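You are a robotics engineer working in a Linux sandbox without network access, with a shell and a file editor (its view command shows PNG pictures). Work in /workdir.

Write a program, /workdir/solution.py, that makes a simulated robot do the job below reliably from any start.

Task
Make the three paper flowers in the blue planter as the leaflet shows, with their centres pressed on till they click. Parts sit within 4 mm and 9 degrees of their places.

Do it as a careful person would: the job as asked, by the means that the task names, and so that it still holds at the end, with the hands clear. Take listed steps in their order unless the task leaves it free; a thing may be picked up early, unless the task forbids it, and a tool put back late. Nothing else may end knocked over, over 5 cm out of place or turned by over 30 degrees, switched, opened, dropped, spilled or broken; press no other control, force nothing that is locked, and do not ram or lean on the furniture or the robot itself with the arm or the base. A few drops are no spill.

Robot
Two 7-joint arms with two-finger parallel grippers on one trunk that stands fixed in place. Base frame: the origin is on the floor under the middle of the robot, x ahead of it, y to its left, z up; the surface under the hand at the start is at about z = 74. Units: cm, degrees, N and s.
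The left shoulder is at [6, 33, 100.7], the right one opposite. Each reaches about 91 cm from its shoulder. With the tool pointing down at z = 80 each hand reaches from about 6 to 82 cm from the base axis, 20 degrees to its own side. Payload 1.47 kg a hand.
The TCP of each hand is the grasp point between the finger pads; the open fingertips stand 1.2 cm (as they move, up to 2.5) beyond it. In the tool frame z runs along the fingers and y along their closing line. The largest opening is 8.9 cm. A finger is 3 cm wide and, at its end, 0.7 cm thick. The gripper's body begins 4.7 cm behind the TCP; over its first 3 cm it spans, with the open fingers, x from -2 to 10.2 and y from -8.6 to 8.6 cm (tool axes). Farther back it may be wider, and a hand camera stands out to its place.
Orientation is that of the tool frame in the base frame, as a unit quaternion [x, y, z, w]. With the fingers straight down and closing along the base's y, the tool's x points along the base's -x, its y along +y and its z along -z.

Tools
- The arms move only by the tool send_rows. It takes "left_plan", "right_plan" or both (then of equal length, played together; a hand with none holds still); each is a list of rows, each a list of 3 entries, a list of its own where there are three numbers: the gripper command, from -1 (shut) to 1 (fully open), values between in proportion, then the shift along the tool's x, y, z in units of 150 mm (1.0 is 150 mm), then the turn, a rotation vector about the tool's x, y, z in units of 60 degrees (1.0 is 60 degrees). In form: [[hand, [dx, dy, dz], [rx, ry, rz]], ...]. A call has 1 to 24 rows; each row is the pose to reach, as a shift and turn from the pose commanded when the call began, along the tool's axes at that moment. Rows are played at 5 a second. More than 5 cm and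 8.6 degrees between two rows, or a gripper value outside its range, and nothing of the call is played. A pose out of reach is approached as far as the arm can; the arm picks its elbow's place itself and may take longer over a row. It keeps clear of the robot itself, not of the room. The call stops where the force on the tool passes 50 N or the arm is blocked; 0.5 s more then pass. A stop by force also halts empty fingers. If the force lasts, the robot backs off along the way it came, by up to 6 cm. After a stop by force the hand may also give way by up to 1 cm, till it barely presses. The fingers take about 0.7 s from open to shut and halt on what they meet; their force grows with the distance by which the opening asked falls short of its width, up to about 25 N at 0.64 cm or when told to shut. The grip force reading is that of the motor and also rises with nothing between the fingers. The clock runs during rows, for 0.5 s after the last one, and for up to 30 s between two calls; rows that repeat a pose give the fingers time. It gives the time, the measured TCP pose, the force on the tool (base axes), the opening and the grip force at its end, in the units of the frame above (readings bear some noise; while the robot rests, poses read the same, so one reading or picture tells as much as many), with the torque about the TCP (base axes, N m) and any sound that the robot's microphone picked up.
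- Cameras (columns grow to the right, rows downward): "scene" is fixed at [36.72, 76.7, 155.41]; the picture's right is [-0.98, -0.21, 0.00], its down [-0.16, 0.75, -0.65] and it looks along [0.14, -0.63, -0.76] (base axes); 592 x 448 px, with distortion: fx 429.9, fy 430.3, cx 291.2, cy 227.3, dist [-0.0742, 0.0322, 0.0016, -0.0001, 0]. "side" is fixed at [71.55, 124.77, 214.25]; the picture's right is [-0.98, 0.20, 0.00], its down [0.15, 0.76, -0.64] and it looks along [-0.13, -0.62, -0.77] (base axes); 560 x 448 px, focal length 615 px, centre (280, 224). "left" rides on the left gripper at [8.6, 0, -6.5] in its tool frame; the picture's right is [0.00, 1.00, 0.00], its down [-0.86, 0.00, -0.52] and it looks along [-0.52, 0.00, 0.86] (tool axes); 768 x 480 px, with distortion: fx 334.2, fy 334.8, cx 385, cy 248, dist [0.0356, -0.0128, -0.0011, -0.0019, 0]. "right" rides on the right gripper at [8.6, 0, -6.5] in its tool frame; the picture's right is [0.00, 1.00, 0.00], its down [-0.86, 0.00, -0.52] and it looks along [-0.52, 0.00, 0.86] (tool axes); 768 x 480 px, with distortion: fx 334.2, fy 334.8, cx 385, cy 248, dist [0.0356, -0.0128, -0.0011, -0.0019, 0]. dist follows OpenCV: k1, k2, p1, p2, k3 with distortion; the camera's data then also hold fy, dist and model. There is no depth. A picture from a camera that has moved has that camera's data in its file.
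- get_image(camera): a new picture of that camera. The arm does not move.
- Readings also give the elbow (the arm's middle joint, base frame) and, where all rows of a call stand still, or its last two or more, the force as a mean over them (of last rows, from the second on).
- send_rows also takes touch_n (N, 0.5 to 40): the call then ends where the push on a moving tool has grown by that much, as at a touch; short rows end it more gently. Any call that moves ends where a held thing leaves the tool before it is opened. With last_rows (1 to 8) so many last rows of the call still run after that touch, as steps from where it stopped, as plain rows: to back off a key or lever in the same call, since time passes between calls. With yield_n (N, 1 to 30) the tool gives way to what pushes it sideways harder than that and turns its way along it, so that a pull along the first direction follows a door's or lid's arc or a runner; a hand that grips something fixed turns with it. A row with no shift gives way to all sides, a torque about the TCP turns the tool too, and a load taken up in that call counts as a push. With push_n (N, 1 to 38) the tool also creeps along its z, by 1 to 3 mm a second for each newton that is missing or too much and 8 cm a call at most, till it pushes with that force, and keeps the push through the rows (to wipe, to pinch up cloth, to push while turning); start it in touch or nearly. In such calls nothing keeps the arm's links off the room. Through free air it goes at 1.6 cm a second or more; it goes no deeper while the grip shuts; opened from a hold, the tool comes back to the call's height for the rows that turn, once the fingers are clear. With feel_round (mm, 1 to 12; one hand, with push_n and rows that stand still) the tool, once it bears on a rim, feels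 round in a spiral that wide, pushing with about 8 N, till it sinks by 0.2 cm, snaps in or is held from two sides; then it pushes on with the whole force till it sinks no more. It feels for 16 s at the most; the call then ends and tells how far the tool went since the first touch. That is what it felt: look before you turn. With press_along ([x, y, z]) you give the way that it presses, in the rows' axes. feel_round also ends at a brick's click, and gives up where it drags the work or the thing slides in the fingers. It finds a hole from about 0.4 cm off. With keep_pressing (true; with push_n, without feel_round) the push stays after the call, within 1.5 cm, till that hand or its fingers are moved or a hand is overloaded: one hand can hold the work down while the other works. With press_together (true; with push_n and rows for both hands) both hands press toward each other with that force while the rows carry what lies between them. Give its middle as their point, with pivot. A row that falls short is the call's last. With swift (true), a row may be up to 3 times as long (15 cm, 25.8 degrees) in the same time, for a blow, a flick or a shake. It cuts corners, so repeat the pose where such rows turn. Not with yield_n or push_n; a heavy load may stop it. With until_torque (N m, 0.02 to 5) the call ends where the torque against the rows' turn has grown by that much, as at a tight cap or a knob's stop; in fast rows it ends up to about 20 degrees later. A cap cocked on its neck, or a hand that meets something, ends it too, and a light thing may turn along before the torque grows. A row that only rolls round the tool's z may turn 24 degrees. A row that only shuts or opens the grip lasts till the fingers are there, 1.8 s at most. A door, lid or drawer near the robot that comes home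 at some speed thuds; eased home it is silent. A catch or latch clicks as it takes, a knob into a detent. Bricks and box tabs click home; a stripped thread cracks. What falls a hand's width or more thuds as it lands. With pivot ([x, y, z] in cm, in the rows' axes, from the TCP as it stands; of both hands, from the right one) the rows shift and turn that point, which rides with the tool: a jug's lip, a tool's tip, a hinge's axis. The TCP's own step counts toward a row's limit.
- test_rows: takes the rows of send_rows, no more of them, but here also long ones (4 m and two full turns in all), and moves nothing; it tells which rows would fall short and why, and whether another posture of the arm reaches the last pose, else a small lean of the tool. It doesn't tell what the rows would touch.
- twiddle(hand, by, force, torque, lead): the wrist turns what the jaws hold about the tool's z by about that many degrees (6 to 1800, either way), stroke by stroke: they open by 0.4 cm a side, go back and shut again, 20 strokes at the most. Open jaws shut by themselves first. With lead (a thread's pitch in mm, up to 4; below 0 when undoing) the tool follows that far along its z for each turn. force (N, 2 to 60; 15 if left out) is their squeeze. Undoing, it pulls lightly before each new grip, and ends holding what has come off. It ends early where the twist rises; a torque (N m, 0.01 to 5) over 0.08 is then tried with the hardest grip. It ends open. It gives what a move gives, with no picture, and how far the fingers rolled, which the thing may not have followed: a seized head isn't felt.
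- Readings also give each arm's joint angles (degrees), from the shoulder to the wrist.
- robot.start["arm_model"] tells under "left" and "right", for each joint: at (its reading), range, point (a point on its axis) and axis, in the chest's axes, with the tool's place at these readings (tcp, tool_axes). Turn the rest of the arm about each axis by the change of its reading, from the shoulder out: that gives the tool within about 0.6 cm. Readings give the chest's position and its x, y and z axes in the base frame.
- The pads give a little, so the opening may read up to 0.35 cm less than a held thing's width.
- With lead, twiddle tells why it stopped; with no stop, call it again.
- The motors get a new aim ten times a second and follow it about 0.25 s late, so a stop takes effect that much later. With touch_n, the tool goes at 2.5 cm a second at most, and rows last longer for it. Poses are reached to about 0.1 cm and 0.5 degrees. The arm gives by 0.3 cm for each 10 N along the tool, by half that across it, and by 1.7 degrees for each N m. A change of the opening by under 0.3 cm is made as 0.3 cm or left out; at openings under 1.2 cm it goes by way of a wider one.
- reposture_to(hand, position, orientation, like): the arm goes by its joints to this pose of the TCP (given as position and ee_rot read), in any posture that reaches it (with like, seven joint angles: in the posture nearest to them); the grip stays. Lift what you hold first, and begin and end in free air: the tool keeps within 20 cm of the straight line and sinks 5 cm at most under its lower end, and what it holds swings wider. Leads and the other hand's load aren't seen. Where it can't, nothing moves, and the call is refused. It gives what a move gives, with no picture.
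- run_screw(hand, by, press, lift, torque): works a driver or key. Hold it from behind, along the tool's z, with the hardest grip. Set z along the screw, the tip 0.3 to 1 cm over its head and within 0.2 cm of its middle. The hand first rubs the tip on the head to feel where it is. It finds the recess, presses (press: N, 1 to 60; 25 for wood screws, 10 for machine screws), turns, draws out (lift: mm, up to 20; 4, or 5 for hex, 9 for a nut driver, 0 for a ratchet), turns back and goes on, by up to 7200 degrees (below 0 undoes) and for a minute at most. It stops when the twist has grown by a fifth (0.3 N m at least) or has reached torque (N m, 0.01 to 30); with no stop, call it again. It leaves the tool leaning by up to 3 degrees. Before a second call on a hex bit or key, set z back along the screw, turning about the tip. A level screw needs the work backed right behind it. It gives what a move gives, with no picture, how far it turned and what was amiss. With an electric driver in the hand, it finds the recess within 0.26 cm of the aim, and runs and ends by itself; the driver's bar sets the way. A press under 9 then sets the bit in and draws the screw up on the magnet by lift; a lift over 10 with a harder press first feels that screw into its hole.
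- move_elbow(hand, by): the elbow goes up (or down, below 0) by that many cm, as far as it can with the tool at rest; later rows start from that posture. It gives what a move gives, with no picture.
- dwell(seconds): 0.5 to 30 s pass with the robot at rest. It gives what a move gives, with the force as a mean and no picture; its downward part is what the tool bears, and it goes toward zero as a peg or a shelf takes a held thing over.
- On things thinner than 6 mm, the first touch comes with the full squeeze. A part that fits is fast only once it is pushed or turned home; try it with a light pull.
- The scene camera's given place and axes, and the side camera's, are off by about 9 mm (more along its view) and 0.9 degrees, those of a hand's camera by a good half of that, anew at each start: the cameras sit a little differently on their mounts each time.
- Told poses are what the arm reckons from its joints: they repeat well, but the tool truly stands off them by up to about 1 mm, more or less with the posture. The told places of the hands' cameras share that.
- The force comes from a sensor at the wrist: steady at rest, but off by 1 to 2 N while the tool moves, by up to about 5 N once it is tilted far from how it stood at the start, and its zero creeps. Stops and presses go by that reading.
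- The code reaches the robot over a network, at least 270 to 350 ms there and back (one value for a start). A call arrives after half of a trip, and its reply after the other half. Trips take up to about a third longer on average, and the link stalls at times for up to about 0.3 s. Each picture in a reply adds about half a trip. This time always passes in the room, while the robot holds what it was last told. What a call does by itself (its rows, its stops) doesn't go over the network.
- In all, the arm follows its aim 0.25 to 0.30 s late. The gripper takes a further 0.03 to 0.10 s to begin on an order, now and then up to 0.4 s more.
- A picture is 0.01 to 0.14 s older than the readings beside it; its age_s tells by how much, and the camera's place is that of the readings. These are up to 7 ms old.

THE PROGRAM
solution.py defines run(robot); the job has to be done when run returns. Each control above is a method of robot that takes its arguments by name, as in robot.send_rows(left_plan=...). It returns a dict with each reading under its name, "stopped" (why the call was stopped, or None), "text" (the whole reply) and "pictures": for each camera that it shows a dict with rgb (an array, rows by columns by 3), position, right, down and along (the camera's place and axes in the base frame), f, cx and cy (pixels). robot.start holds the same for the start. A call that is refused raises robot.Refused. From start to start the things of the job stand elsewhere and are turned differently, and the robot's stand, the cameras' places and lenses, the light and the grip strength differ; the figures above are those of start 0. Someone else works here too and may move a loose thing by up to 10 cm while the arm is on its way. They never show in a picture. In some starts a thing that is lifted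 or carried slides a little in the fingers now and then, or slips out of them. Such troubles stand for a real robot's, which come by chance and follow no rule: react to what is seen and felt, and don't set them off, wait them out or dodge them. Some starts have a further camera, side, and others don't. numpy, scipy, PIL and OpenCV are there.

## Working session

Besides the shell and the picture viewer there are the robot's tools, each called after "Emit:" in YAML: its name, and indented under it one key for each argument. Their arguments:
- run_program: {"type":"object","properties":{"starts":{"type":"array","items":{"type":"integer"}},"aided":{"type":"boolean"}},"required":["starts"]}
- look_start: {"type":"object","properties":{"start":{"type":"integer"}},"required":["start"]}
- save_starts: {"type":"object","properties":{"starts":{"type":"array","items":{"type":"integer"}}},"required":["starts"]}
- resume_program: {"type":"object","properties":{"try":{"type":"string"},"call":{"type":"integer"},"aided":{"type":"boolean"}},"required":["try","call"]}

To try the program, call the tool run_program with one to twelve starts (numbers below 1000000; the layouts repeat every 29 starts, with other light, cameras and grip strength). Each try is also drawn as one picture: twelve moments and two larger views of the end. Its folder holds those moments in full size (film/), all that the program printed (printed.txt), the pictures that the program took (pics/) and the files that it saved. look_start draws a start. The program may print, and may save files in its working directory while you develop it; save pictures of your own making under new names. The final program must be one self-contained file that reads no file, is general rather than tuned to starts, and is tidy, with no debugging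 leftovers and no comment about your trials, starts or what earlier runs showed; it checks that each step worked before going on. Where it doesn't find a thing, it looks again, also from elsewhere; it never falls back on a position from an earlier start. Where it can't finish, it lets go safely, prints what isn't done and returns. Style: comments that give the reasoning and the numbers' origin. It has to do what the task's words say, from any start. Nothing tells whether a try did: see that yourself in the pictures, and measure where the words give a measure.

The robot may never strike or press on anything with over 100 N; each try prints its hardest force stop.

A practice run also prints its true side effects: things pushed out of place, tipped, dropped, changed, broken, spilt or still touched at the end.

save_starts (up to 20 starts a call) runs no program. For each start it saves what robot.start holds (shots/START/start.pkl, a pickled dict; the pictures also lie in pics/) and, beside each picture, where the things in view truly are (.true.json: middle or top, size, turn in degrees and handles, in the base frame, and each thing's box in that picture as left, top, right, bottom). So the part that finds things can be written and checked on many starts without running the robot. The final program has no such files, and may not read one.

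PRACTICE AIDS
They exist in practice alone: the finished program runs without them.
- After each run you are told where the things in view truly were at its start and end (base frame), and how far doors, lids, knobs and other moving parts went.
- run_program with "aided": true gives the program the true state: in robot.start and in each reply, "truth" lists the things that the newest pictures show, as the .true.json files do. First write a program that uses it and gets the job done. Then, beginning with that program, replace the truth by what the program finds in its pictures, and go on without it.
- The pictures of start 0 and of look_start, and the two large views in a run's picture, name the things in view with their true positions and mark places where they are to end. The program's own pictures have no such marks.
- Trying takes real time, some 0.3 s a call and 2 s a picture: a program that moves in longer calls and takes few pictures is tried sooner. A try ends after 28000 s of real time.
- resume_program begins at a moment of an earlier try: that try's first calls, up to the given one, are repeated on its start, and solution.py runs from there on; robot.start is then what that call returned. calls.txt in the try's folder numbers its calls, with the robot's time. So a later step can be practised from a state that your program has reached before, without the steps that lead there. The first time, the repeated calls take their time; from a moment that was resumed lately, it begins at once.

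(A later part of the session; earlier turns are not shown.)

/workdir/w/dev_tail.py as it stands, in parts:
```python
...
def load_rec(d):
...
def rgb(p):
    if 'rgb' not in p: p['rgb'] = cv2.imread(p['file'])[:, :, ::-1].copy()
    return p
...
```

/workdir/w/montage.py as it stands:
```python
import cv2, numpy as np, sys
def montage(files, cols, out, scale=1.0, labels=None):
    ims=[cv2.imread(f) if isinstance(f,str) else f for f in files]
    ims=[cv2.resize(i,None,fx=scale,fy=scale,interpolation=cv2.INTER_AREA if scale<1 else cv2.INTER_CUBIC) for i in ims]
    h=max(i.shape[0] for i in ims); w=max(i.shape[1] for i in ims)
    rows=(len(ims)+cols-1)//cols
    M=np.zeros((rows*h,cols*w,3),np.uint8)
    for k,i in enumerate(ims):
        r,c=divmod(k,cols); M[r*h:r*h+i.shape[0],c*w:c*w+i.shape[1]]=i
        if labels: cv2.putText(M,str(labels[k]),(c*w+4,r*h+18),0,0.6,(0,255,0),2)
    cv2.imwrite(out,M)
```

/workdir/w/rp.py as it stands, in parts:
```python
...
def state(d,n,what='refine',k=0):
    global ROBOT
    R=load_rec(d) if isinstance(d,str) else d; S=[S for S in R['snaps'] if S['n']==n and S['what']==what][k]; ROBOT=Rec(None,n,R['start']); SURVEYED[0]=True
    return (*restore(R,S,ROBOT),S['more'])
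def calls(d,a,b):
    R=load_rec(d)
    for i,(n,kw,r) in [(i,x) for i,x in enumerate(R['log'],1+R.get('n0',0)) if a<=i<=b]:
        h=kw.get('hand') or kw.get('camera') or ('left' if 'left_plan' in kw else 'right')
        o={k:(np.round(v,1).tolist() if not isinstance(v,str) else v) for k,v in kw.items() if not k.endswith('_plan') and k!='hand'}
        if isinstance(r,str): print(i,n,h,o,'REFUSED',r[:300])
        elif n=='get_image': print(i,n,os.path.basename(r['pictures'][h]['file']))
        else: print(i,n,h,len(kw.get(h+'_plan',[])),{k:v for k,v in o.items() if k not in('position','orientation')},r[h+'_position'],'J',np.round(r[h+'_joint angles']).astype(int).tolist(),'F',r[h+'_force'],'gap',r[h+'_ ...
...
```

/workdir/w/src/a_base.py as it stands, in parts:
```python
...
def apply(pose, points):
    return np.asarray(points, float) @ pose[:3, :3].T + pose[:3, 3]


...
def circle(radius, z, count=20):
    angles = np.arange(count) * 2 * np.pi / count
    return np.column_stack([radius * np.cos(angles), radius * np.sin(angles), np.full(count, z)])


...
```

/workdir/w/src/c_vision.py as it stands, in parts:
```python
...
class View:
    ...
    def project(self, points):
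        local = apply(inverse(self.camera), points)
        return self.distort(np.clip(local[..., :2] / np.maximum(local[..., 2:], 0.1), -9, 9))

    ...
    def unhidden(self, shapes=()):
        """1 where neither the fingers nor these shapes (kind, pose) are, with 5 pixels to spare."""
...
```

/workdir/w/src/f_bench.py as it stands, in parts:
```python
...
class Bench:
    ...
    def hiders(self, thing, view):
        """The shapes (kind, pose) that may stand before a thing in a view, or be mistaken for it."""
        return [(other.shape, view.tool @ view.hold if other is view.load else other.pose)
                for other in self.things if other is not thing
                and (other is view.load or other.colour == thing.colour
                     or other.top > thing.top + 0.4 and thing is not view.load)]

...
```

Emit:
run_program:
  starts: [0,1,3,4,5,6]
  aided: true

```text
start 0: the program ran to its end; ended at 649 s after 355 calls; force stops 0; side effects: none; picture: runs/028_start0/film.png
truly, at the start (base frame, cm): flower planter middle [56.9, 13.2, 76.3], turned -81.0 degrees; short stem middle [54.9, 33.5, 81.6], turned 90.0 degrees; leaf pair middle [50.1, -22.6, 75.4], turned -21.0 degrees; large petal ring middle [42.5, 37.4, 74.7], turned -169.0 degrees; small petal ring middle [62.4, -17.3, 75.4], turned -139.0 degrees; tall stem middle [76.1, 33.5, 83.6], turned 90.0 degrees; leaf pair middle [87.6, -16.7, 74.7], turned -79.0 degrees; large petal ring middle [76.1, 44.5, 75.5], turned 90.0 degrees; small petal ring middle [44.0, -10.2, 74.6], turned 27.0 degrees; short stem middle [65.5, 33.5, 81.6], turned 90.0 degrees; leaf pair middle [66.3, -33.4, 74.7], turned 154.0 degrees; large petal ring middle [57.7, 46.9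, 75.5], turned -123.0 degrees; small petal ring middle [74.3, -12.4, 75.4], turned 33.0 degrees; flower centre middle [66.8, 7.4, 74.8], turned -154.0 degrees; flower centre middle [62.5, -6.5, 75.6], turned -31.0 degrees; flower centre middle [71.0, -5.6, 75.6], turned 36.0 degrees
truly, at the end (base frame, cm): flower planter middle [56.9, 13.2, 76.3], turned -81.0 degrees; short stem middle [55.5, 21.9, 82.0], turned 71.0 degrees; leaf pair middle [55.4, 22.0, 81.2], turned -47.0 degrees; large petal ring middle [42.5, 37.4, 74.7], turned -169.0 degrees; small petal ring middle [62.4, -17.3, 75.4], turned -139.0 degrees; tall stem middle [56.9, 13.2, 84.0], turned 68.0 degrees; leaf pair middle [87.6, -16.7, 74.7], turned -79.0 degrees; large petal ring middle [76.1, 44.5, 75.5], turned 90.0 degrees; small petal ring middle [44.0, -10.2, 74.6], turned 27.0 degrees; short stem middle [58.3, 4.5, 82.0], turned 12.0 degrees; leaf pair middle [58.2, 4.5, 81.2], turned -45.0 degrees; large petal ring middle [57.7, 46.9, 75.5], turned -123.0 degrees; small petal ring middle [74.3, -12.4, 75.4], turned 33.0 degrees; flower centre middle [66.8, 7.4, 74.8], turned -154.0 degrees; flower centre middle [62.5, -6.5, 75.6], turned -31.0 degrees; flower centre middle [71.0, -5.6, 75.6], turned 36.0 degrees
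Trying again: the green leaf pair is no longer where it was.
Trying again: the green leaf pair is no longer where it was.
Trying again: the green leaf pair is no longer where it was.
Trying again: the green leaf pair is no longer where it was.
Trying again: the green leaf pair is no longer where it was.
Trying again: the green leaf pair is no longer where it was.
Trying again: the green leaf pair is no longer where it was.
cut short
calls 355 cpu 51

start 1: the program ran to its end; ended at 1454 s after 814 calls; force stops 0; side effects: none; picture: runs/028_start1/film.png
truly, at the start (base frame, cm): flower planter middle [52.8, 9.5, 76.3], turned -82.0 degrees; short stem middle [49.9, 28.5, 81.6], turned 90.0 degrees; leaf pair middle [44.8, -37.8, 74.7], turned 164.0 degrees; large petal ring middle [43.7, 40.8, 75.0], turned 156.0 degrees; small petal ring middle [60.5, -20.5, 75.4], turned 90.0 degrees; tall stem middle [71.1, 28.5, 83.6], turned 90.0 degrees; leaf pair middle [60.8, -30.0, 75.5], turned 11.0 degrees; large petal ring middle [70.1, 35.2, 75.5], turned 13.0 degrees; small petal ring middle [38.3, -13.8, 74.6], turned -166.0 degrees; short stem middle [60.5, 28.5, 81.6], turned 90.0 degrees; leaf pair middle [73.6, -28.8, 75.5], turned -77.0 degrees; large petal ring middle [58.1, 41.5, 75.6], turned -178.0 degrees; small petal ring middle [70.5, -20.5, 75.4], turned 90.0 degrees; flower centre middle [49.2, -9.0, 75.6], turned 80.0 degrees; flower centre middle [61.8, 1.3, 74.8], turned -10.0 degrees; flower centre middle [68.0, -8.6, 75.6], turned 96.0 degrees
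truly, at the end (base frame, cm): flower planter middle [52.8, 9.5, 76.3], turned -82.0 degrees; short stem middle [51.7, 18.2, 82.0], turned 87.0 degrees; leaf pair middle [51.6, 18.1, 81.2], turned 133.0 degrees; large petal ring middle [54.0, 0.7, 86.4], turned -82.0 degrees; small petal ring middle [51.7, 18.2, 87.5], turned 37.0 degrees; tall stem middle [52.8, 9.5, 84.0], turned 61.0 degrees; leaf pair middle [54.0, 0.7, 81.2], turned 132.0 degrees; large petal ring middle [52.8, 9.5, 90.4], turned 8.0 degrees; small petal ring middle [52.8, 9.5, 91.5], turned -84.0 degrees; short stem middle [54.0, 0.8, 82.0], turned 106.0 degrees; leaf pair middle [52.8, 9.5, 81.2], turned -47.0 degrees; large petal ring middle [51.7, 18.2, 86.4], turned 143.0 degrees; small petal ring middle [54.0, 0.7, 87.5], turned 157.0 degrees; flower centre middle [51.7, 18.2, 88.9], turned 5.0 degrees; flower centre middle [54.0, 0.8, 88.9], turned 37.0 degrees; flower centre middle [52.8, 9.5, 92.9], turned 112.0 degrees
Trying again: the green leaf pair is not seen in the fingers.
Trying again: the fingers did not get hold of the pink large ring.
Trying again: the pink large ring is no longer where it was.
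Done: the three flowers are made.
calls 813 cpu 114

start 3: the program ran to its end; ended at 1373 s after 732 calls; force stops 0; side effects: none; picture: runs/028_start3/film.png
truly, at the start (base frame, cm): flower planter middle [53.5, 4.5, 76.3], turned -90.0 degrees; short stem middle [49.9, 23.5, 81.6], turned 90.0 degrees; leaf pair middle [44.4, -35.0, 75.0], turned 40.0 degrees; large petal ring middle [45.8, 32.5, 75.5], turned 123.0 degrees; small petal ring middle [56.3, -20.0, 75.4], turned -40.0 degrees; tall stem middle [71.1, 23.5, 83.6], turned 90.0 degrees; leaf pair middle [51.5, -44.2, 74.7], turned -24.0 degrees; large petal ring middle [71.1, 34.5, 75.5], turned 90.0 degrees; small petal ring middle [45.8, -26.7, 75.4], turned -13.0 degrees; short stem middle [60.5, 23.5, 81.6], turned 90.0 degrees; leaf pair middle [56.3, -35.6, 75.5], turned 179.0 degrees; large petal ring middle [60.5, 34.5, 75.5], turned 90.0 degrees; small petal ring middle [68.1, -24.8, 75.5], turned 147.0 degrees; flower centre middle [61.0, -9.4, 74.8], turned -20.0 degrees; flower centre middle [60.5, -1.1, 74.8], turned 42.0 degrees; flower centre middle [69.9, 7.6, 74.8], turned -130.0 degrees
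truly, at the end (base frame, cm): flower planter middle [44.4, 0.6, 76.3], turned -91.0 degrees; short stem middle [44.3, -8.2, 82.0], turned 39.0 degrees; leaf pair middle [44.2, -8.2, 81.2], turned -56.0 degrees; large petal ring middle [44.3, -8.2, 86.4], turned 89.0 degrees; small petal ring middle [44.3, -8.2, 87.5], turned -31.0 degrees; tall stem middle [44.4, 0.6, 84.0], turned 60.0 degrees; leaf pair middle [44.5, 9.3, 81.2], turned -56.0 degrees; large petal ring middle [44.4, 0.6, 90.4], turned 44.0 degrees; small petal ring middle [44.4, 0.6, 91.5], turned 29.0 degrees; short stem middle [44.5, 9.4, 82.0], turned 119.0 degrees; leaf pair middle [44.4, 0.6, 81.2], turned 125.0 degrees; large petal ring middle [44.5, 9.3, 86.4], turned 45.0 degrees; small petal ring middle [44.5, 9.3, 87.5], turned -92.0 degrees; flower centre middle [44.5, 9.4, 88.9], turned 44.0 degrees; flower centre middle [44.3, -8.2, 88.9], turned 60.0 degrees; flower centre middle [44.4, 0.6, 92.9], turned -140.0 degrees
The planter has been moved.
Trying again: the dark hole is not where it was.
Done: the three flowers are made.
calls 732 cpu 99

start 4: the program ran to its end; ended at 1505 s after 823 calls; force stops 0; side effects: none; picture: runs/028_start4/film.png
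truly, at the start (base frame, cm): flower planter middle [54.7, 2.9, 76.3], turned -88.0 degrees; short stem middle [49.9, 23.5, 81.6], turned 90.0 degrees; leaf pair middle [54.6, -38.9, 74.9], turned 92.0 degrees; large petal ring middle [46.6, 32.4, 75.5], turned -135.0 degrees; small petal ring middle [58.0, -25.1, 75.5], turned 3.0 degrees; tall stem middle [71.1, 23.5, 83.6], turned 90.0 degrees; leaf pair middle [64.9, -33.9, 75.5], turned 172.0 degrees; large petal ring middle [71.1, 34.5, 75.5], turned 90.0 degrees; small petal ring middle [40.0, -28.3, 74.6], turned -65.0 degrees; short stem middle [60.5, 23.5, 81.6], turned 90.0 degrees; leaf pair middle [86.4, -29.2, 74.7], turned 130.0 degrees; large petal ring middle [60.5, 34.5, 75.5], turned 90.0 degrees; small petal ring middle [67.5, -24.4, 75.4], turned -97.0 degrees; flower centre middle [62.7, -0.8, 74.8], turned 100.0 degrees; flower centre middle [61.3, -9.9, 74.8], turned -143.0 degrees; flower centre middle [67.0, 14.0, 74.8], turned 134.0 degrees
truly, at the end (base frame, cm): flower planter middle [54.7, 2.9, 76.3], turned -88.0 degrees; short stem middle [54.5, 11.7, 82.0], turned 80.0 degrees; leaf pair middle [54.5, 11.7, 81.2], turned -53.0 degrees; large petal ring middle [54.5, 11.7, 86.4], turned 137.0 degrees; small petal ring middle [54.5, 11.8, 87.5], turned -28.0 degrees; tall stem middle [54.8, 3.0, 84.0], turned 61.0 degrees; leaf pair middle [55.0, -5.8, 81.2], turned -51.0 degrees; large petal ring middle [54.8, 3.0, 90.4], turned 47.0 degrees; small petal ring middle [54.8, 2.9, 91.5], turned -27.0 degrees; short stem middle [55.0, -5.9, 82.0], turned 78.0 degrees; leaf pair middle [54.8, 3.0, 81.2], turned 128.0 degrees; large petal ring middle [55.0, -5.9, 86.4], turned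 6.0 degrees; small petal ring middle [55.0, -5.9, 87.5], turned -88.0 degrees; flower centre middle [62.7, -0.8, 74.8], turned 100.0 degrees; flower centre middle [54.5, 11.7, 89.0], turned -36.0 degrees; flower centre middle [55.0, -5.8, 89.0], turned 148.0 degrees
gers.
Trying again: the right arm was stopped: stopped in row 4 (right hand): the held thing left the tool; the comm
The yellow centre slipped from the fingers.
Trying again: no free way for the left arm.
Trying again: no free way for the left arm.
Trying again: no free way for the left arm.
Trying again: no way to take hold of the yellow centre.
Trying again: no way to take hold of the yellow centre.
Trying again: no way to take hold of the yellow centre.
Trying again: no way to take hold of the yellow centre.
Trying again: no way to take hold of the yellow centre.
cut short
calls 821 cpu 129

start 5: the program ran to its end; ended at 1309 s after 735 calls; force stops 0; side effects: none; picture: runs/028_start5/film.png
truly, at the start (base frame, cm): flower planter middle [57.0, -3.3, 76.3], turned -96.0 degrees; short stem middle [49.9, 18.5, 81.6], turned 90.0 degrees; leaf pair middle [54.7, -39.2, 75.5], turned -156.0 degrees; large petal ring middle [40.1, 28.7, 74.7], turned -93.0 degrees; small petal ring middle [57.6, -31.2, 75.4], turned 86.0 degrees; tall stem middle [71.1, 18.5, 83.6], turned 90.0 degrees; leaf pair middle [66.9, -46.9, 74.7], turned -35.0 degrees; large petal ring middle [71.1, 29.5, 75.5], turned 90.0 degrees; small petal ring middle [47.1, -27.7, 75.4], turned 108.0 degrees; short stem middle [60.5, 18.5, 81.6], turned 90.0 degrees; leaf pair middle [82.6, -32.1, 74.7], turned -36.0 degrees; large petal ring middle [52.0, 32.0, 75.5], turned -63.0 degrees; small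 petal ring middle [69.0, -28.0, 75.4], turned -171.0 degrees; flower centre middle [49.9, -13.3, 74.8], turned 168.0 degrees; flower centre middle [46.7, -8.3, 74.8], turned -21.0 degrees; flower centre middle [63.6, -20.1, 75.6], turned -70.0 degrees
truly, at the end (base frame, cm): flower planter middle [57.0, -3.3, 76.3], turned -96.0 degrees; short stem middle [56.2, -12.0, 82.0], turned 92.0 degrees; leaf pair middle [57.9, 5.5, 81.2], turned -61.0 degrees; large petal ring middle [56.1, -12.0, 86.4], turned -140.0 degrees; small petal ring middle [56.1, -12.0, 87.5], turned 144.0 degrees; tall stem middle [57.0, -3.3, 84.0], turned 68.0 degrees; leaf pair middle [56.1, -12.0, 81.2], turned 122.0 degrees; large petal ring middle [57.1, -3.2, 90.4], turned 39.0 degrees; small petal ring middle [57.1, -3.3, 91.5], turned 144.0 degrees; leaf pair middle [57.0, -3.2, 81.2], turned 119.0 degrees; large petal ring middle [58.0, 5.5, 86.4], turned -96.0 degrees; small petal ring middle [58.0, 5.5, 87.5], turned 83.0 degrees; flower centre middle [58.0, 5.5, 88.9], turned 92.0 degrees; flower centre middle [56.2, -12.0, 88.9], turned 85.0 degrees; flower centre middle [57.0, -3.3, 92.9], turned -133.0 degrees; leaf board middle [60.5, -30.0, 74.8], turned -90.0 degrees
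Trying again: the fingers did not get hold of the green leaf pair.
Trying again: the green leaf pair is not seen in the fingers.
Done: the three flowers are made.
calls 731 cpu 90

start 6: the program ran to its end; ended at 723 s after 353 calls; force stops 0; side effects: none; picture: runs/028_start6/film.png
truly, at the start (base frame, cm): flower planter middle [61.3, 13.0, 76.3], turned -87.0 degrees; short stem middle [53.5, 32.9, 81.6], turned 92.0 degrees; leaf pair middle [58.9, -30.0, 74.7], turned -88.0 degrees; large petal ring middle [48.1, 40.9, 75.3], turned -55.0 degrees; small petal ring middle [68.4, -17.9, 75.4], turned -94.0 degrees; tall stem middle [74.6, 33.7, 83.6], turned 92.0 degrees; leaf pair middle [67.2, -31.6, 74.7], turned -127.0 degrees; large petal ring middle [73.7, 41.6, 75.6], turned 163.0 degrees; small petal ring middle [52.5, -13.6, 75.4], turned -78.0 degrees; short stem middle [64.0, 33.3, 81.6], turned 92.0 degrees; leaf pair middle [89.3, -22.8, 74.7], turned 93.0 degrees; large petal ring middle [60.1, 41.3, 75.5], turned 172.0 degrees; small petal ring middle [75.9, -20.7, 75.5], turned -2.0 degrees; flower centre middle [59.6, -7.0, 75.6], turned -30.0 degrees; flower centre middle [46.8, -4.7, 74.8], turned 2.0 degrees; flower centre middle [74.5, 1.9, 74.8], turned -23.0 degrees
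truly, at the end (base frame, cm): flower planter middle [61.3, 13.0, 76.3], turned -87.0 degrees; short stem middle [60.8, 21.8, 82.0], turned 86.0 degrees; leaf pair middle [60.9, 21.8, 81.2], turned -53.0 degrees; large petal ring middle [38.1, 8.2, 74.7], turned -40.0 degrees; small petal ring middle [68.4, -17.9, 75.4], turned -94.0 degrees; tall stem middle [61.3, 13.0, 84.0], turned 84.0 degrees; leaf pair middle [61.8, 4.1, 81.2], turned -51.0 degrees; large petal ring middle [73.7, 41.6, 75.6], turned 163.0 degrees; small petal ring middle [52.5, -13.6, 75.4], turned -78.0 degrees; short stem middle [61.8, 4.2, 82.0], turned 5.0 degrees; leaf pair middle [61.3, 12.9, 81.2], turned 129.0 degrees; large petal ring middle [60.1, 41.3, 75.5], turned 172.0 degrees; small petal ring middle [75.9, -20.7, 75.5], turned -2.0 degrees; flower centre middle [59.6, -7.0, 75.6], turned -30.0 degrees; flower centre middle [46.8, -4.7, 74.8], turned 2.0 degrees; flower centre middle [74.5, 1.9, 74.8], turned -23.0 degrees
Adjusting green tall stem [0.27 0.06 0.  ]
Trying again: no place from which the right arm can look at the green short stem.
Trying again: no place from which the right arm can look at the green short stem.
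Trying again: no place from which the right arm can look at the green short stem.
Trying again: no place from which the right arm can look at the green short stem.
Trying again: no place from which the right arm can look at the green short stem.
Trying again: no place from which the right arm can look at the green short stem.
cut short
calls 352 cpu 78
```

```bash
cd /workdir/w; ls ../runs/028_start1; grep -l "leant" ../runs/028*/log.txt; grep -h "leant\|STOP\|REFUSED" ../runs/028*/log.txt | cut -c1-170; n=$(grep -n "Trying" ../runs/028_start0/log.txt | head -1 | cut -d: -f1); sed -n "$((n-10)),$((n+14))p" ../runs/028_start0/log.txt | cut -c1-150; head -20 ../runs/028_start0/log.txt | cut -c1-130
```

```text
calls.txt
film
film.png
log.txt
pics
printed.txt
rec.pkl
solution.py
   [669] REFUSED reposture_to it found no way there; nothing moved [ 67. -20.   1. 144. -61.  53. 106.] [  10.   36.    6.   75.   44.   74. -104.]
   [176] REFUSED reposture_to it found no way there; nothing moved [  38.   -4.   -0.  144.   65.   32. -107.] [  4.  16.  -2. 122. -33.  48. 116.]
   [241] REFUSED reposture_to it found no way there; nothing moved [  13.   15.    1.   98.   40.   72. -105.] [ 11.  25. -12. 120. -82.  14. 109.]
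   [673] STOP send_rows stopped in row 4 (right hand): the held thing left the tool; the commanded pose is now the measured one
   [204] REFUSED reposture_to it found no way there; nothing moved [   6.   18.    1.   98.   39.   77. -116.] [ -2.  27. -10. 114. -67.  18.  96.]
   [517] REFUSED reposture_to it found no way there; nothing moved [ 51.  27.  -1.  68. -37.  80.  85.] [ -12.   30.    6.   90.   40.   62. -102.]
   [588] REFUSED reposture_to it found no way there; nothing moved [ 11.   2.   0. 117.  44.  53. -91.] [ 38.   2.   6. 134. -54.  46. 113.]
   [623] REFUSED reposture_to it found no way there; nothing moved [ 16.   5.   0. 112.  53.  50. -91.] [ 60.  15.  -3. 104. -54.  47.  91.]
   [341] REFUSED reposture_to it found no way there; nothing moved [ 39.  -2.   0. 149. -24.  23.  60.] [ -12.   -4.    3.  151.   99.   15. -120.]
[267] slide: gone 8.47/8.35 F [-0.1  0.7  2.6]
[276] refine: 2v green leaf pair   [58.28  4.36 80.41] y-45 t1 mf 0.07 | err [ 0.09 -0.14 -0.09] yaw -0 tilt 0
[276] inspect: green leaf pair errors [-0.04  0.1   0.85] clock 525.8 cpu 42

[276] choose: green leaf pair [ 88. -17.] cost 7.9 right (180, -38) True
[281] refine: 2v green tall stem   [56.81 13.07 75.41] y-24 t0 mf 0.00 | err [-0.08 -0.15  0.21] yaw 0 tilt 0
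[281] find_way_in: entry [56.84 13.04 92.8 ] less hole [-0.03 -0.08] axis [ 0. -0.  1.]
[291] refine: 2v green leaf pair   [ 87.52 -16.75  73.91] y101 t2 mf 0.00 | err [-0.09 -0.07 -0.1 ] yaw 0 tilt 0
[291] choose: green leaf pair [ 88. -17.] cost 11.5 right (210, -38) False
[293] refine: 1v FAILED green leaf pair   [ 87.52 -16.75  73.91] y101 t2 mf 1.00 | err [-0.09 -0.07 -0.1 ] yaw 0 tilt 0
Trying again: the green leaf pair is no longer where it was.
[293] choose: green leaf pair [ 88. -17.] cost 12.9 right (180, -38) False
[299] refine: 2v green leaf pair   [ 87.53 -16.76  73.9 ] y101 t2 mf 0.00 | err [-0.09 -0.07 -0.1 ] yaw 0 tilt 0
[299] choose: green leaf pair [ 88. -17.] cost 12.9 right (180, -38) False
[301] refine: 1v FAILED green leaf pair   [ 87.53 -16.76  73.9 ] y101 t2 mf 1.00 | err [-0.09 -0.07 -0.1 ] yaw 0 tilt 0
Trying again: the green leaf pair is no longer where it was.
[301] choose: green leaf pair [ 88. -17.] cost 14.5 right (210, -38) False
[309] refine: 2v green leaf pair   [ 87.54 -16.81  73.94] y101 t3 mf 0.01 | err [-0.09 -0.13 -0.06] yaw 0 tilt 0
[309] choose: green leaf pair [ 88. -17.] cost 14.6 right (210, -38) False
[313] refine: 1v FAILED green leaf pair   [ 87.54 -16.81  73.94] y101 t3 mf 1.00 | err [-0.09 -0.13 -0.06] yaw 0 tilt 0
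Trying again: the green leaf pair is no longer where it was.
[313] choose: green leaf pair [ 88. -17.] cost 16.0 right (180, -38) False
[319] refine: 2v green leaf pair   [ 87.54 -16.75  73.9 ] y101 t2 mf 0.00 | err [-0.08 -0.06 -0.1 ] yaw 0 tilt 0
[319] choose: green leaf pair [ 88. -17.] cost 15.9 right (180, -38) False
[321] refine: 1v FAILED green leaf pair   [ 87.54 -16.75  73.9 ] y101 t2 mf 1.00 | err [-0.08 -0.06 -0.1 ] yaw 0 tilt 0
[42] calibrate: left True n 14 mount [ 0.18 -0.15  0.48] [-0.17  0.26 -0.19] off 0.02 pale blue planter [56.94 13.26 74.  ] y-81 t
[60] calibrate: right True n 14 mount [ 0.04  0.23 -0.35] [0.17 0.1  0.15] off -0.26 pale blue planter [56.87 13.12 74.  ] y-81 t0
[60] survey: 
     pale blue planter [56.87 13.12 74.  ] y-81 t0 mf 1.00 | err [-0.03 -0.08  0.05] yaw -0 tilt 0
     green short stem  [54.91 33.43 74.91] y-0 t0 mf 0.04 | err [ 0.04 -0.03  0.11] yaw 0 tilt 0
     green short stem  [65.54 33.46 74.81] y-3 t1 mf 0.03 | err [0.08 0.04 0.  ] yaw 0 tilt 0
     green tall stem   [76.2  33.52 74.82] y-0 t0 mf 0.03 | err [0.09 0.08 0.02] yaw 0 tilt 0
     green leaf pair   [ 66.28 -33.49  73.97] y153 t1 mf 0.03 | err [-0.03 -0.09 -0.03] yaw -1 tilt 0
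     green leaf pair   [ 87.67 -16.77  73.79] y101 t6 mf 0.06 | err [-0.   -0.1  -0.22] yaw 0 tilt 0
     green leaf pair   [ 50.35 -22.64  74.66] y159 t25 mf 0.11 | err [-0.04 -0.02 -0.11] yaw 0 tilt 27
     pink large ring   [42.51 37.49 73.93] y11 t1 mf 0.01 | err [ 0.02  0.09 -0.02] yaw 0 tilt 0
     pink large ring   [57.76 47.01 74.61] y12 t0 mf 0.03 | err [ 0.06  0.11 -0.14] yaw -0 tilt 0
     purple large ring [76.21 44.63 74.71] y0 t1 mf 0.01 | err [ 0.1   0.12 -0.04] yaw 0 tilt 0
     white small ring  [ 62.38 -17.3   74.82] y41 t0 mf 0.11 | err [-0.02 -0.01  0.07] yaw 0 tilt 0
     white small ring  [ 74.33 -12.49  74.7 ] y33 t1 mf 0.11 | err [ 0.03 -0.09 -0.05] yaw -0 tilt 0
     orange small ring [ 43.86 -10.28  73.83] y27 t4 mf 0.14 | err [-0.1  -0.11 -0.12] yaw -0 tilt 0
     yellow centre     [70.98 -5.61 74.93] y2 t0 mf 0.10 | err [-0.02 -0.01  0.13] yaw 0 tilt 0
     yellow centre     [62.41 -7.09 75.68] y167 t90 mf 0.13 | err [0.08 0.19 0.08] yaw 0 tilt 0
     yellow centre     [66.81  7.46 74.25] y3 t0 mf 0.05 | err [0.01 0.06 0.25] yaw 0 tilt 0
 room 5076 clock 98.5
```

```bash
cd /workdir/w; python - <<'E'
exec(open('rp.py').read())
R=load_rec('028_start0')
job,t,v,m=state(R,293)
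im=v[0].rgb[:,:,::-1].copy()
u=v[0].unhidden(job.hiders(t,v[0]))
im[u==0]=im[u==0]*0.5
for p in v[0].project(apply(t.pose,t.kind.points)): cv2.circle(im,(int(p[0]),int(p[1])),1,(0,0,255),-1)
cv2.imwrite('a.png',im)
calls('028_start0',286,294)
E
```

```text
286 reposture_to right 0 {'like': [-4.4, -44.2, -0.0, 144.8, 0.0, 79.4, -4.4]} [31.85, -34.9, 102.11] J [-4, -45, 0, 145, 0, 79, -4] F [0.6, 0.1, 0.0] gap 2.41  
287 reposture_to right 0 {'like': [19.1, 46.5, -2.3, 78.5, -22.3, 23.0, 36.1]} [79.79, -11.11, 87.1] J [20, 46, -4, 79, -20, 23, 35] F [0.9, 0.5, -0.5] gap 2.41  
288 send_rows right 3 {} [79.78, -11.11, 81.17] J [22, 52, -6, 79, -21, 17, 38] F [0.5, 0.7, -0.7] gap 2.41  
289 get_image 332_right.png
290 send_rows right 6 {} [83.03, -23.14, 81.41] J [6, 53, 1, 78, -19, 15, 23] F [0.4, 0.2, -0.8] gap 2.41  
291 get_image 334_right.png
292 send_rows right 6 {} [86.97, -16.95, 80.25] J [-6, 71, 30, 55, -20, 24, -19] F [0.9, 0.5, -0.4] gap 2.41  
293 get_image 336_right.png
294 send_rows right 2 {} [86.97, -16.95, 80.27] J [-6, 71, 30, 55, -20, 24, -19] F [0.8, 0.4, -0.4] gap 2.41  
```

View /workdir/w/a.png

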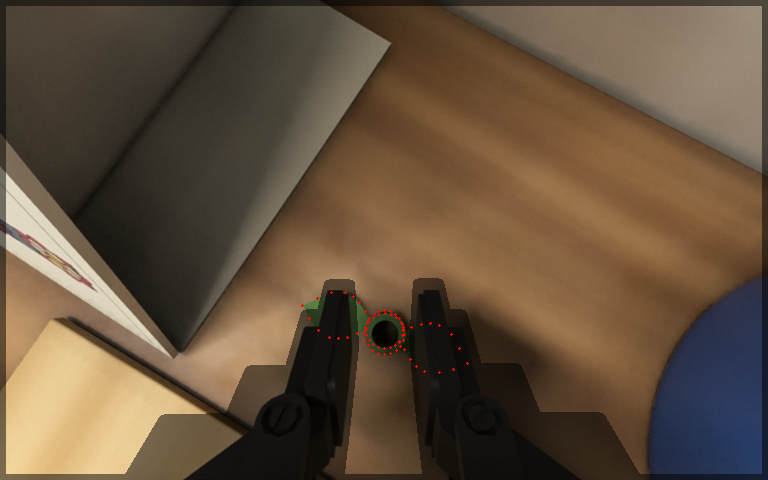

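```bash
cd /workdir/w; cat > tr.sh <<'E'
#!/bin/bash
# tr.sh RUN [before] [after] [max]: context of each trouble
grep -v '^$' /workdir/runs/$1*/log.txt | grep -v "allow a turn" | sed 's/green //; s/refine: //; s/  */ /g; s/ pair//; s/ ring//' | grep -B${2:-5} -A${3:-1} -m${4:-9} "^Trying\|^Adjust\|^The \|^Traceback" | cut -c1-135
E
chmod +x tr.sh; for s in 1 5; do echo == $s; ./tr.sh 028_start$s 5 3; done; echo == 6;  ./tr.sh 028_start6 6 6 2
```

```text
== 1
[180] take: gap 1.87 above plan 0.03 F [ 0.3 -0.1 0.3]
[182] 1v leaf [ 44.67 -37.97 76.97] y162 t2 mf 0.00 | err [-0.14 -0.15 -0.03] yaw -1 tilt 2
[182] check_hold: waist [-1.06 0.04 2.22] lean -36.1 roll 0.0 gap 1.87
[186] 1v FAILED leaf [51.66 18.02 91.31] y134 t0 mf 1.00 | err [-0.05 -0.28 0.01] yaw -6 tilt 2
[186] 1v FAILED leaf [51.66 18.02 91.31] y134 t0 mf 1.00 | err [-0.05 -0.28 0.01] yaw -6 tilt 2
Trying again: the leaf is not seen in the fingers.
[196] 2v leaf [34.77 4.09 73.91] y149 t3 mf 0.00 | err [-0.12 -0.18 -0.09] yaw -0 tilt 0
[196] make_out: True leaf [34.77 4.09 73.91] y149 t3 mf 0.00 | err [-0.12 -0.18 -0.09] yaw -0 tilt 0
[196] lay_down: done
--
[319] inspect: leaf errors [0.05 0.09 0.54] clock 575.9 cpu 45
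[319] choose: pink large [44. 41.] cost 11.5 left (180, -8) False
[328] 2v pink large [43.88 40.69 74.01] y21 t14 mf 0.00 | err [ 0. -0.13 -0.17] yaw 0 tilt 14
[328] choose: pink large [44. 41.] cost 11.8 left (195, -8) False
[330] 1v pink large [43.83 40.65 74.06] y22 t13 mf 0.04 | err [-0.04 -0.17 -0.11] yaw 1 tilt 14
Trying again: the fingers did not get hold of the pink large.
[334] choose: pink large [58. 41.] cost 3.4 left (225, -25) True
[338] 2v short stem [51.67 18.07 75.21] y1 t1 mf 0.00 | err [-0.07 -0.18 0.01] yaw 0 tilt 0
[338] find_way_in: entry [51.59 17.97 88.8 ] less hole [-0.02 -0.21] axis [-0.01 -0.01 1. ]
[344] 2v FAILED pink large [58.08 41.37 74.65] y2 t2 mf 0.32 | err [ 5.86 7.07 -0.1 ] yaw -11 tilt 0
[344] make_out: False pink large [58.08 41.37 74.65] y2 t2 mf 0.32 | err [ 5.86 7.07 -0.1 ] yaw -11 tilt 0
[344] make_out: False pink large [58.1 41.7 74.4] y0 t0 mf 1.00 | err [ 5.9 7.4 -0.35] yaw -13 tilt 0
Trying again: the pink large is no longer where it was.
[348] 2v FAILED pink large [51.61 18.17 85.7 ] y-83 t0 mf 0.76 | err [ -0.59 -16.13 10.95] yaw -6 tilt 0
[348] 2v FAILED pink large [51.61 18.17 85.7 ] y-68 t0 mf 0.79 | err [ -0.59 -16.13 10.95] yaw 9 tilt 0
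[348] 2v FAILED pink large [51.61 18.17 85.7 ] y-53 t0 mf 0.75 | err [ -0.59 -16.13 10.95] yaw -21 tilt 0
== 5
[172] 2v short stem [ 56.05 -11.98 75.35] y2 t0 mf 0.00 | err [-0.02 0.06 0.15] yaw 0 tilt 0
[172] find_way_in: entry [ 56.1 -11.91 88.8 ] less hole [0.01 0.08] axis [0. 0. 1.]
[177] 2v leaf [ 54.69 -39.26 74.68] y24 t1 mf 0.01 | err [-0.02 -0.06 -0.12] yaw 0 tilt 0
[177] choose: leaf [ 55. -39.] cost 4.9 right (210, -38) True
[179] 1v leaf [ 54.68 -39.27 74.68] y24 t0 mf 0.00 | err [-0.03 -0.07 -0.12] yaw 0 tilt 0
Trying again: the fingers did not get hold of the leaf.
[185] choose: leaf [ 67. -47.] cost 5.7 right (135, -38) True
[190] 2v short stem [ 56.09 -11.94 75.27] y-0 t0 mf 0.01 | err [-0.02 0.05 0.07] yaw 0 tilt 0
[190] find_way_in: entry [ 56.07 -11.96 88.8 ] less hole [-0.02 0.02] axis [-0. -0. 1.]
--
[297] take: gap 1.76 above plan 0.08 F [ 0. -0.5 -0.1]
[299] 1v leaf [ 82.76 -32.32 76.94] y141 t1 mf 0.00 | err [ 0.04 -0.13 -0.06] yaw -1 tilt 1
[299] check_hold: waist [-1.08 0.11 2.33] lean -36.7 roll 0.0 gap 1.76
[304] 1v FAILED leaf [56.91 -3.17 95.32] y122 t0 mf 1.00 | err [ 0.01 0.03 -0.08] yaw 2 tilt 2
[304] 1v FAILED leaf [56.91 -3.17 95.32] y122 t0 mf 1.00 | err [ 0.01 0.03 -0.08] yaw 2 tilt 2
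Trying again: the leaf is not seen in the fingers.
[315] 2v leaf [37.68 4.02 73.94] y-155 t1 mf 0.00 | err [-0.01 0.02 -0.06] yaw -0 tilt 0
[315] make_out: True leaf [37.68 4.02 73.94] y-155 t1 mf 0.00 | err [-0.01 0.02 -0.06] yaw -0 tilt 0
[315] lay_down: done
== 6
[252] take: gap 1.88 above plan 0.17 F [-0.2 -0.4 0. ]
[254] 1v leaf [ 89.27 -22.78 77.03] y93 t3 mf 0.00 | err [-0.06 0.01 0.03] yaw -0 tilt 0
[254] check_hold: waist [-1.1 0.05 2.27] lean -35.5 roll -0.0 gap 1.88
[266] 2v leaf [37.94 8.01 74.04] y124 t3 mf 0.00 | err [-0.1 -0.01 0.04] yaw -0 tilt 0
[266] make_out: True leaf [37.94 8.01 74.04] y124 t3 mf 0.00 | err [-0.1 -0.01 0.04] yaw -0 tilt 0
[266] lay_down: done
Adjusting tall stem [0.27 0.06 0. ]
[271] 2v tall stem [61.27 12.89 75.37] y-7 t0 mf 0.00 | err [-0.05 -0.06 0.17] yaw 0 tilt 0
[271] inspect: tall stem errors [0.17 0.1 0. ] clock 525.6 cpu 38
[273] 1v tall stem [61.23 12.93 75.37] y-7 t0 mf 0.01 | err [-0.08 -0.04 0.17] yaw 0 tilt 0
[277] take: gap 1.08 above plan 0.00 F [ 0. -0.4 0. ]
[280] slide: gone 3.34/3.50 F [-0.2 0.1 0.5]
[286] 2v tall stem [61.26 12.87 75.4 ] y-7 t0 mf 0.01 | err [-0.15 -0.08 0.2 ] yaw 0 tilt 0
--
 [341] REFUSED reposture_to it found no way there; nothing moved [ 39. -2. 0. 149. -24. 23. 60.] [ -12. -4. 3. 151. 99. 15. -120.]
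[351] make_out: False pink large [38.02 7.97 74.01] y6 t1 mf 0.04 | err [-0.07 -0.25 0.06] yaw 1 tilt 0
[351] 2v pink large [38.02 8.06 73.96] y5 t0 mf 0.01 | err [-0.07 -0.13 0.01] yaw 0 tilt 0
[351] make_out: True pink large [38.02 8.06 73.96] y5 t0 mf 0.01 | err [-0.07 -0.13 0.01] yaw 0 tilt 0
[351] lay_down: done
[351] choose: pink large [38. 8.] cost 3.1 right (195, -25) True
Trying again: no place from which the right arm can look at the short stem.
[351] choose: pink large [38. 8.] cost 3.1 right (195, -25) True
Trying again: no place from which the right arm can look at the short stem.
[351] choose: pink large [38. 8.] cost 3.1 right (195, -25) True
Trying again: no place from which the right arm can look at the short stem.
[351] choose: pink large [38. 8.] cost 3.1 right (195, -25) True
Trying again: no place from which the right arm can look at the short stem.
```

```bash
cd /workdir/w; python - <<'E'
exec(open('rp.py').read())
calls('028_start1',329,334); calls('028_start5',178,185)
E
./tr.sh 028_start4 7 2 7 | cut -c1-125
```

```text
329 reposture_to left 0 {'like': [-11.4, -4.0, 0.0, 152.5, -1.2, 23.6, 4.7]} [43.81, 40.79, 81.87] J [-10, -4, -2, 152, -2, 24, 5] F [0.0, 0.1, -0.1] gap 2.09  
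330 get_image 375_left.png
331 send_rows left 1 {} [43.83, 40.7, 81.29] J [-10, -3, -2, 153, -1, 22, 4] F [0.1, 0.3, -0.1] gap 2.09  
332 send_rows left 8 {'touch_n': 3.0} [43.77, 40.77, 78.47] J [-10, 2, -2, 153, -2, 17, 6] F [0.0, 0.0, 0.0] gap 2.09  
333 send_rows left 14 {'touch_n': 2.0} [43.8, 40.77, 77.59] J [-10, 4, -2, 153, -2, 15, 6] F [-0.1, 0.1, 0.5] gap 2.09 stopped in row 11  
334 send_rows left 5 {} [43.72, 40.68, 81.87] J [-10, -5, -2, 153, -1, 23, 5] F [-0.1, 0.2, -0.1] gap 2.09  
178 send_rows right 4 {} [54.2, -39.54, 80.95] J [-8, 12, -4, 137, 88, 25, -123] F [0.0, -0.5, -0.3] gap 2.5  
179 get_image 212_right.png
180 send_rows right 1 {} [54.29, -39.55, 80.44] J [-8, 13, -4, 137, 91, 25, -125] F [-0.3, -0.1, -0.1] gap 2.5  
181 send_rows right 4 {'touch_n': 3.0} [54.29, -39.56, 79.04] J [-8, 15, -4, 136, 93, 25, -128] F [-0.3, -0.1, -0.4] gap 2.5  
182 send_rows right 14 {'touch_n': 2.0} [54.21, -39.62, 77.9] J [-8, 17, -3, 135, 96, 25, -131] F [-0.3, -0.1, 0.8] gap 2.5 stopped in row 14  
183 send_rows right 2 {} [54.21, -39.62, 77.9] J [-8, 17, -3, 135, 96, 25, -131] F [-0.5, -0.1, -0.3] gap 0.0  
184 send_rows right 2 {} [54.21, -39.62, 77.9] J [-8, 17, -3, 135, 96, 25, -131] F [-0.5, 0.0, -0.2] gap 2.4  
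185 send_rows right 4 {} [54.26, -39.53, 80.94] J [-8, 12, -4, 137, 88, 25, -123] F [-0.4, -0.2, -0.4] gap 2.4  
[275] choose: leaf [ 86. -29.] cost 5.9 right (195, -38) True
[280] 1v leaf [ 86.33 -29.19 73.97] y130 t2 mf 0.00 | err [-0.09 -0.01 -0.03] yaw 0 tilt 0
[284] take: gap 1.77 above plan 0.07 F [0.2 1. 0.4]
[286] 1v leaf [ 86.27 -29.32 76.89] y127 t2 mf 0.00 | err [-0.06 -0.03 -0.01] yaw -0 tilt 0
[286] check_hold: waist [-1.14 0.07 2.17] lean -35.4 roll 0.0 gap 1.77
[291] 1v FAILED leaf [54.67 3.17 95.23] y130 t0 mf 1.00 | err [-0.03 0.07 -0.07] yaw 3 tilt 2
[291] 1v FAILED leaf [54.67 3.17 95.23] y130 t0 mf 1.00 | err [-0.03 0.07 -0.07] yaw 3 tilt 2
Trying again: the leaf is not seen in the fingers.
[302] 2v leaf [37.91 0.04 73.93] y-155 t2 mf 0.00 | err [-0.08 0.02 -0.07] yaw -0 tilt 0
[302] make_out: True leaf [37.91 0.04 73.93] y-155 t2 mf 0.00 | err [-0.08 0.02 -0.07] yaw -0 tilt 0
--
[664] make_out: True yellow centre [35.13 -0.04 74.16] y134 t0 mf 0.02 | err [-0.07 0.06 0.16] yaw 0 tilt 0
[664] choose: yellow centre [35. -0.] cost 1.9 right (195, -25) True
[666] 1v yellow centre [35.13 -0.06 74.15] y134 t0 mf 0.01 | err [-0.07 0.04 0.15] yaw 0 tilt 0
[670] take: gap 2.03 above plan -0.09 F [0.6 1.5 0.4]
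[672] 1v yellow centre [35.25 -0.06 77.23] y133 t0 mf 0.00 | err [-0.05 0.04 0.23] yaw 0 tilt 0
[672] check_hold: waist [-0.92 0.04 2.09] lean -25.0 roll -0.0 gap 2.03
 [673] STOP send_rows stopped in row 4 (right hand): the held thing left the tool; the commanded pose is now the measured one
Trying again: the right arm was stopped: stopped in row 4 (right hand): the held thing left the tool; the commanded pose is n
The yellow centre slipped from the fingers.
[678] 2v FAILED yellow centre [54.39 11.76 88.2 ] y-88 t0 mf 0.91 | err [-12.61 -2.24 14.2 ] yaw 0 tilt 0
[678] fell_home: False
--
[737] choose: yellow centre [63. -1.] cost 6.7 left (60, -38) True
[743] 2v white small [54.98 -5.97 86.93] y32 t0 mf 0.05 | err [-0.02 -0.07 0.08] yaw -0 tilt 0
[743] find_way_in: entry [54.99 -5.99 88.8 ] less hole [ 0.05 -0.16] axis [ 0. -0.01 1. ]
[750] 2v yellow centre [62.62 -0.84 74.03] y-9 t0 mf 0.01 | err [-0.08 -0.04 0.03] yaw 0 tilt 0
[750] 2v yellow centre [62.62 -0.84 74.05] y-7 t0 mf 0.01 | err [-0.08 -0.04 0.05] yaw 0 tilt 0
[750] make_out: True yellow centre [62.62 -0.84 74.05] y-7 t0 mf 0.01 | err [-0.08 -0.04 0.05] yaw 0 tilt 0
[750] choose: yellow centre [63. -1.] cost 6.6 left (60, -38) True
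Trying again: no free way for the left arm.
[750] choose: yellow centre [67. 14.] cost 9.6 left (105, -38) False
[757] 2v yellow centre [66.84 13.92 73.99] y10 t0 mf 0.04 | err [-0.16 -0.08 -0.01] yaw 0 tilt 0
--
[786] choose: yellow centre [63. -1.] cost 7.7 left (60, -38) True
[790] 2v orange small [54.76 2.86 90.89] y33 t0 mf 0.03 | err [-0.04 -0.04 0.04] yaw -0 tilt 0
[790] find_way_in: entry [54.77 2.85 92.8 ] less hole [ 0.11 -0.12] axis [ 0.01 -0.01 1. ]
[798] 2v yellow centre [62.61 -0.85 74.03] y-6 t0 mf 0.02 | err [-0.09 -0.05 0.03] yaw 0 tilt 0
[798] 2v yellow centre [62.61 -0.85 74.04] y-5 t0 mf 0.02 | err [-0.09 -0.05 0.04] yaw 0 tilt 0
[798] make_out: True yellow centre [62.61 -0.85 74.04] y-5 t0 mf 0.02 | err [-0.09 -0.05 0.04] yaw 0 tilt 0
[798] choose: yellow centre [63. -1.] cost 7.4 left (60, -38) True
Trying again: no free way for the left arm.
[798] choose: yellow centre [63. -1.] cost 10.4 left (60, -38) True
[803] 2v orange small [54.78 2.85 90.89] y33 t0 mf 0.03 | err [-0.02 -0.05 0.04] yaw -0 tilt 0
[803] find_way_in: entry [54.79 2.84 92.8 ] less hole [ 0.13 -0.13] axis [ 0.01 -0.01 1. ]
[811] 2v yellow centre [62.63 -0.85 74.05] y-6 t0 mf 0.03 | err [-0.07 -0.05 0.05] yaw 0 tilt 0
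[811] 2v yellow centre [62.63 -0.85 74.05] y-6 t0 mf 0.03 | err [-0.07 -0.05 0.05] yaw 0 tilt 0
[811] make_out: True yellow centre [62.63 -0.85 74.05] y-6 t0 mf 0.03 | err [-0.07 -0.05 0.05] yaw 0 tilt 0
[811] choose: yellow centre [63. -1.] cost 10.7 left (60, -38) True
Trying again: no free way for the left arm.
[811] choose: yellow centre [63. -1.] cost 13.5 right (300, -55) False
[819] 2v yellow centre [62.64 -0.65 74.04] y-9 t0 mf 0.08 | err [-0.06 0.15 0.04] yaw 0 tilt 0
[819] 2v yellow centre [62.74 0. 74.77] y-8 t90 mf 0.05 | err [-0.08 0.01 -0.03] yaw 0 tilt 0
[819] make_out: True yellow centre [62.74 0. 74.77] y-8 t90 mf 0.05 | err [-0.08 0.01 -0.03] yaw 0 tilt 0
Trying again: no way to take hold of the yellow centre.
Trying again: no way to take hold of the yellow centre.
Trying again: no way to take hold of the yellow centre.
```

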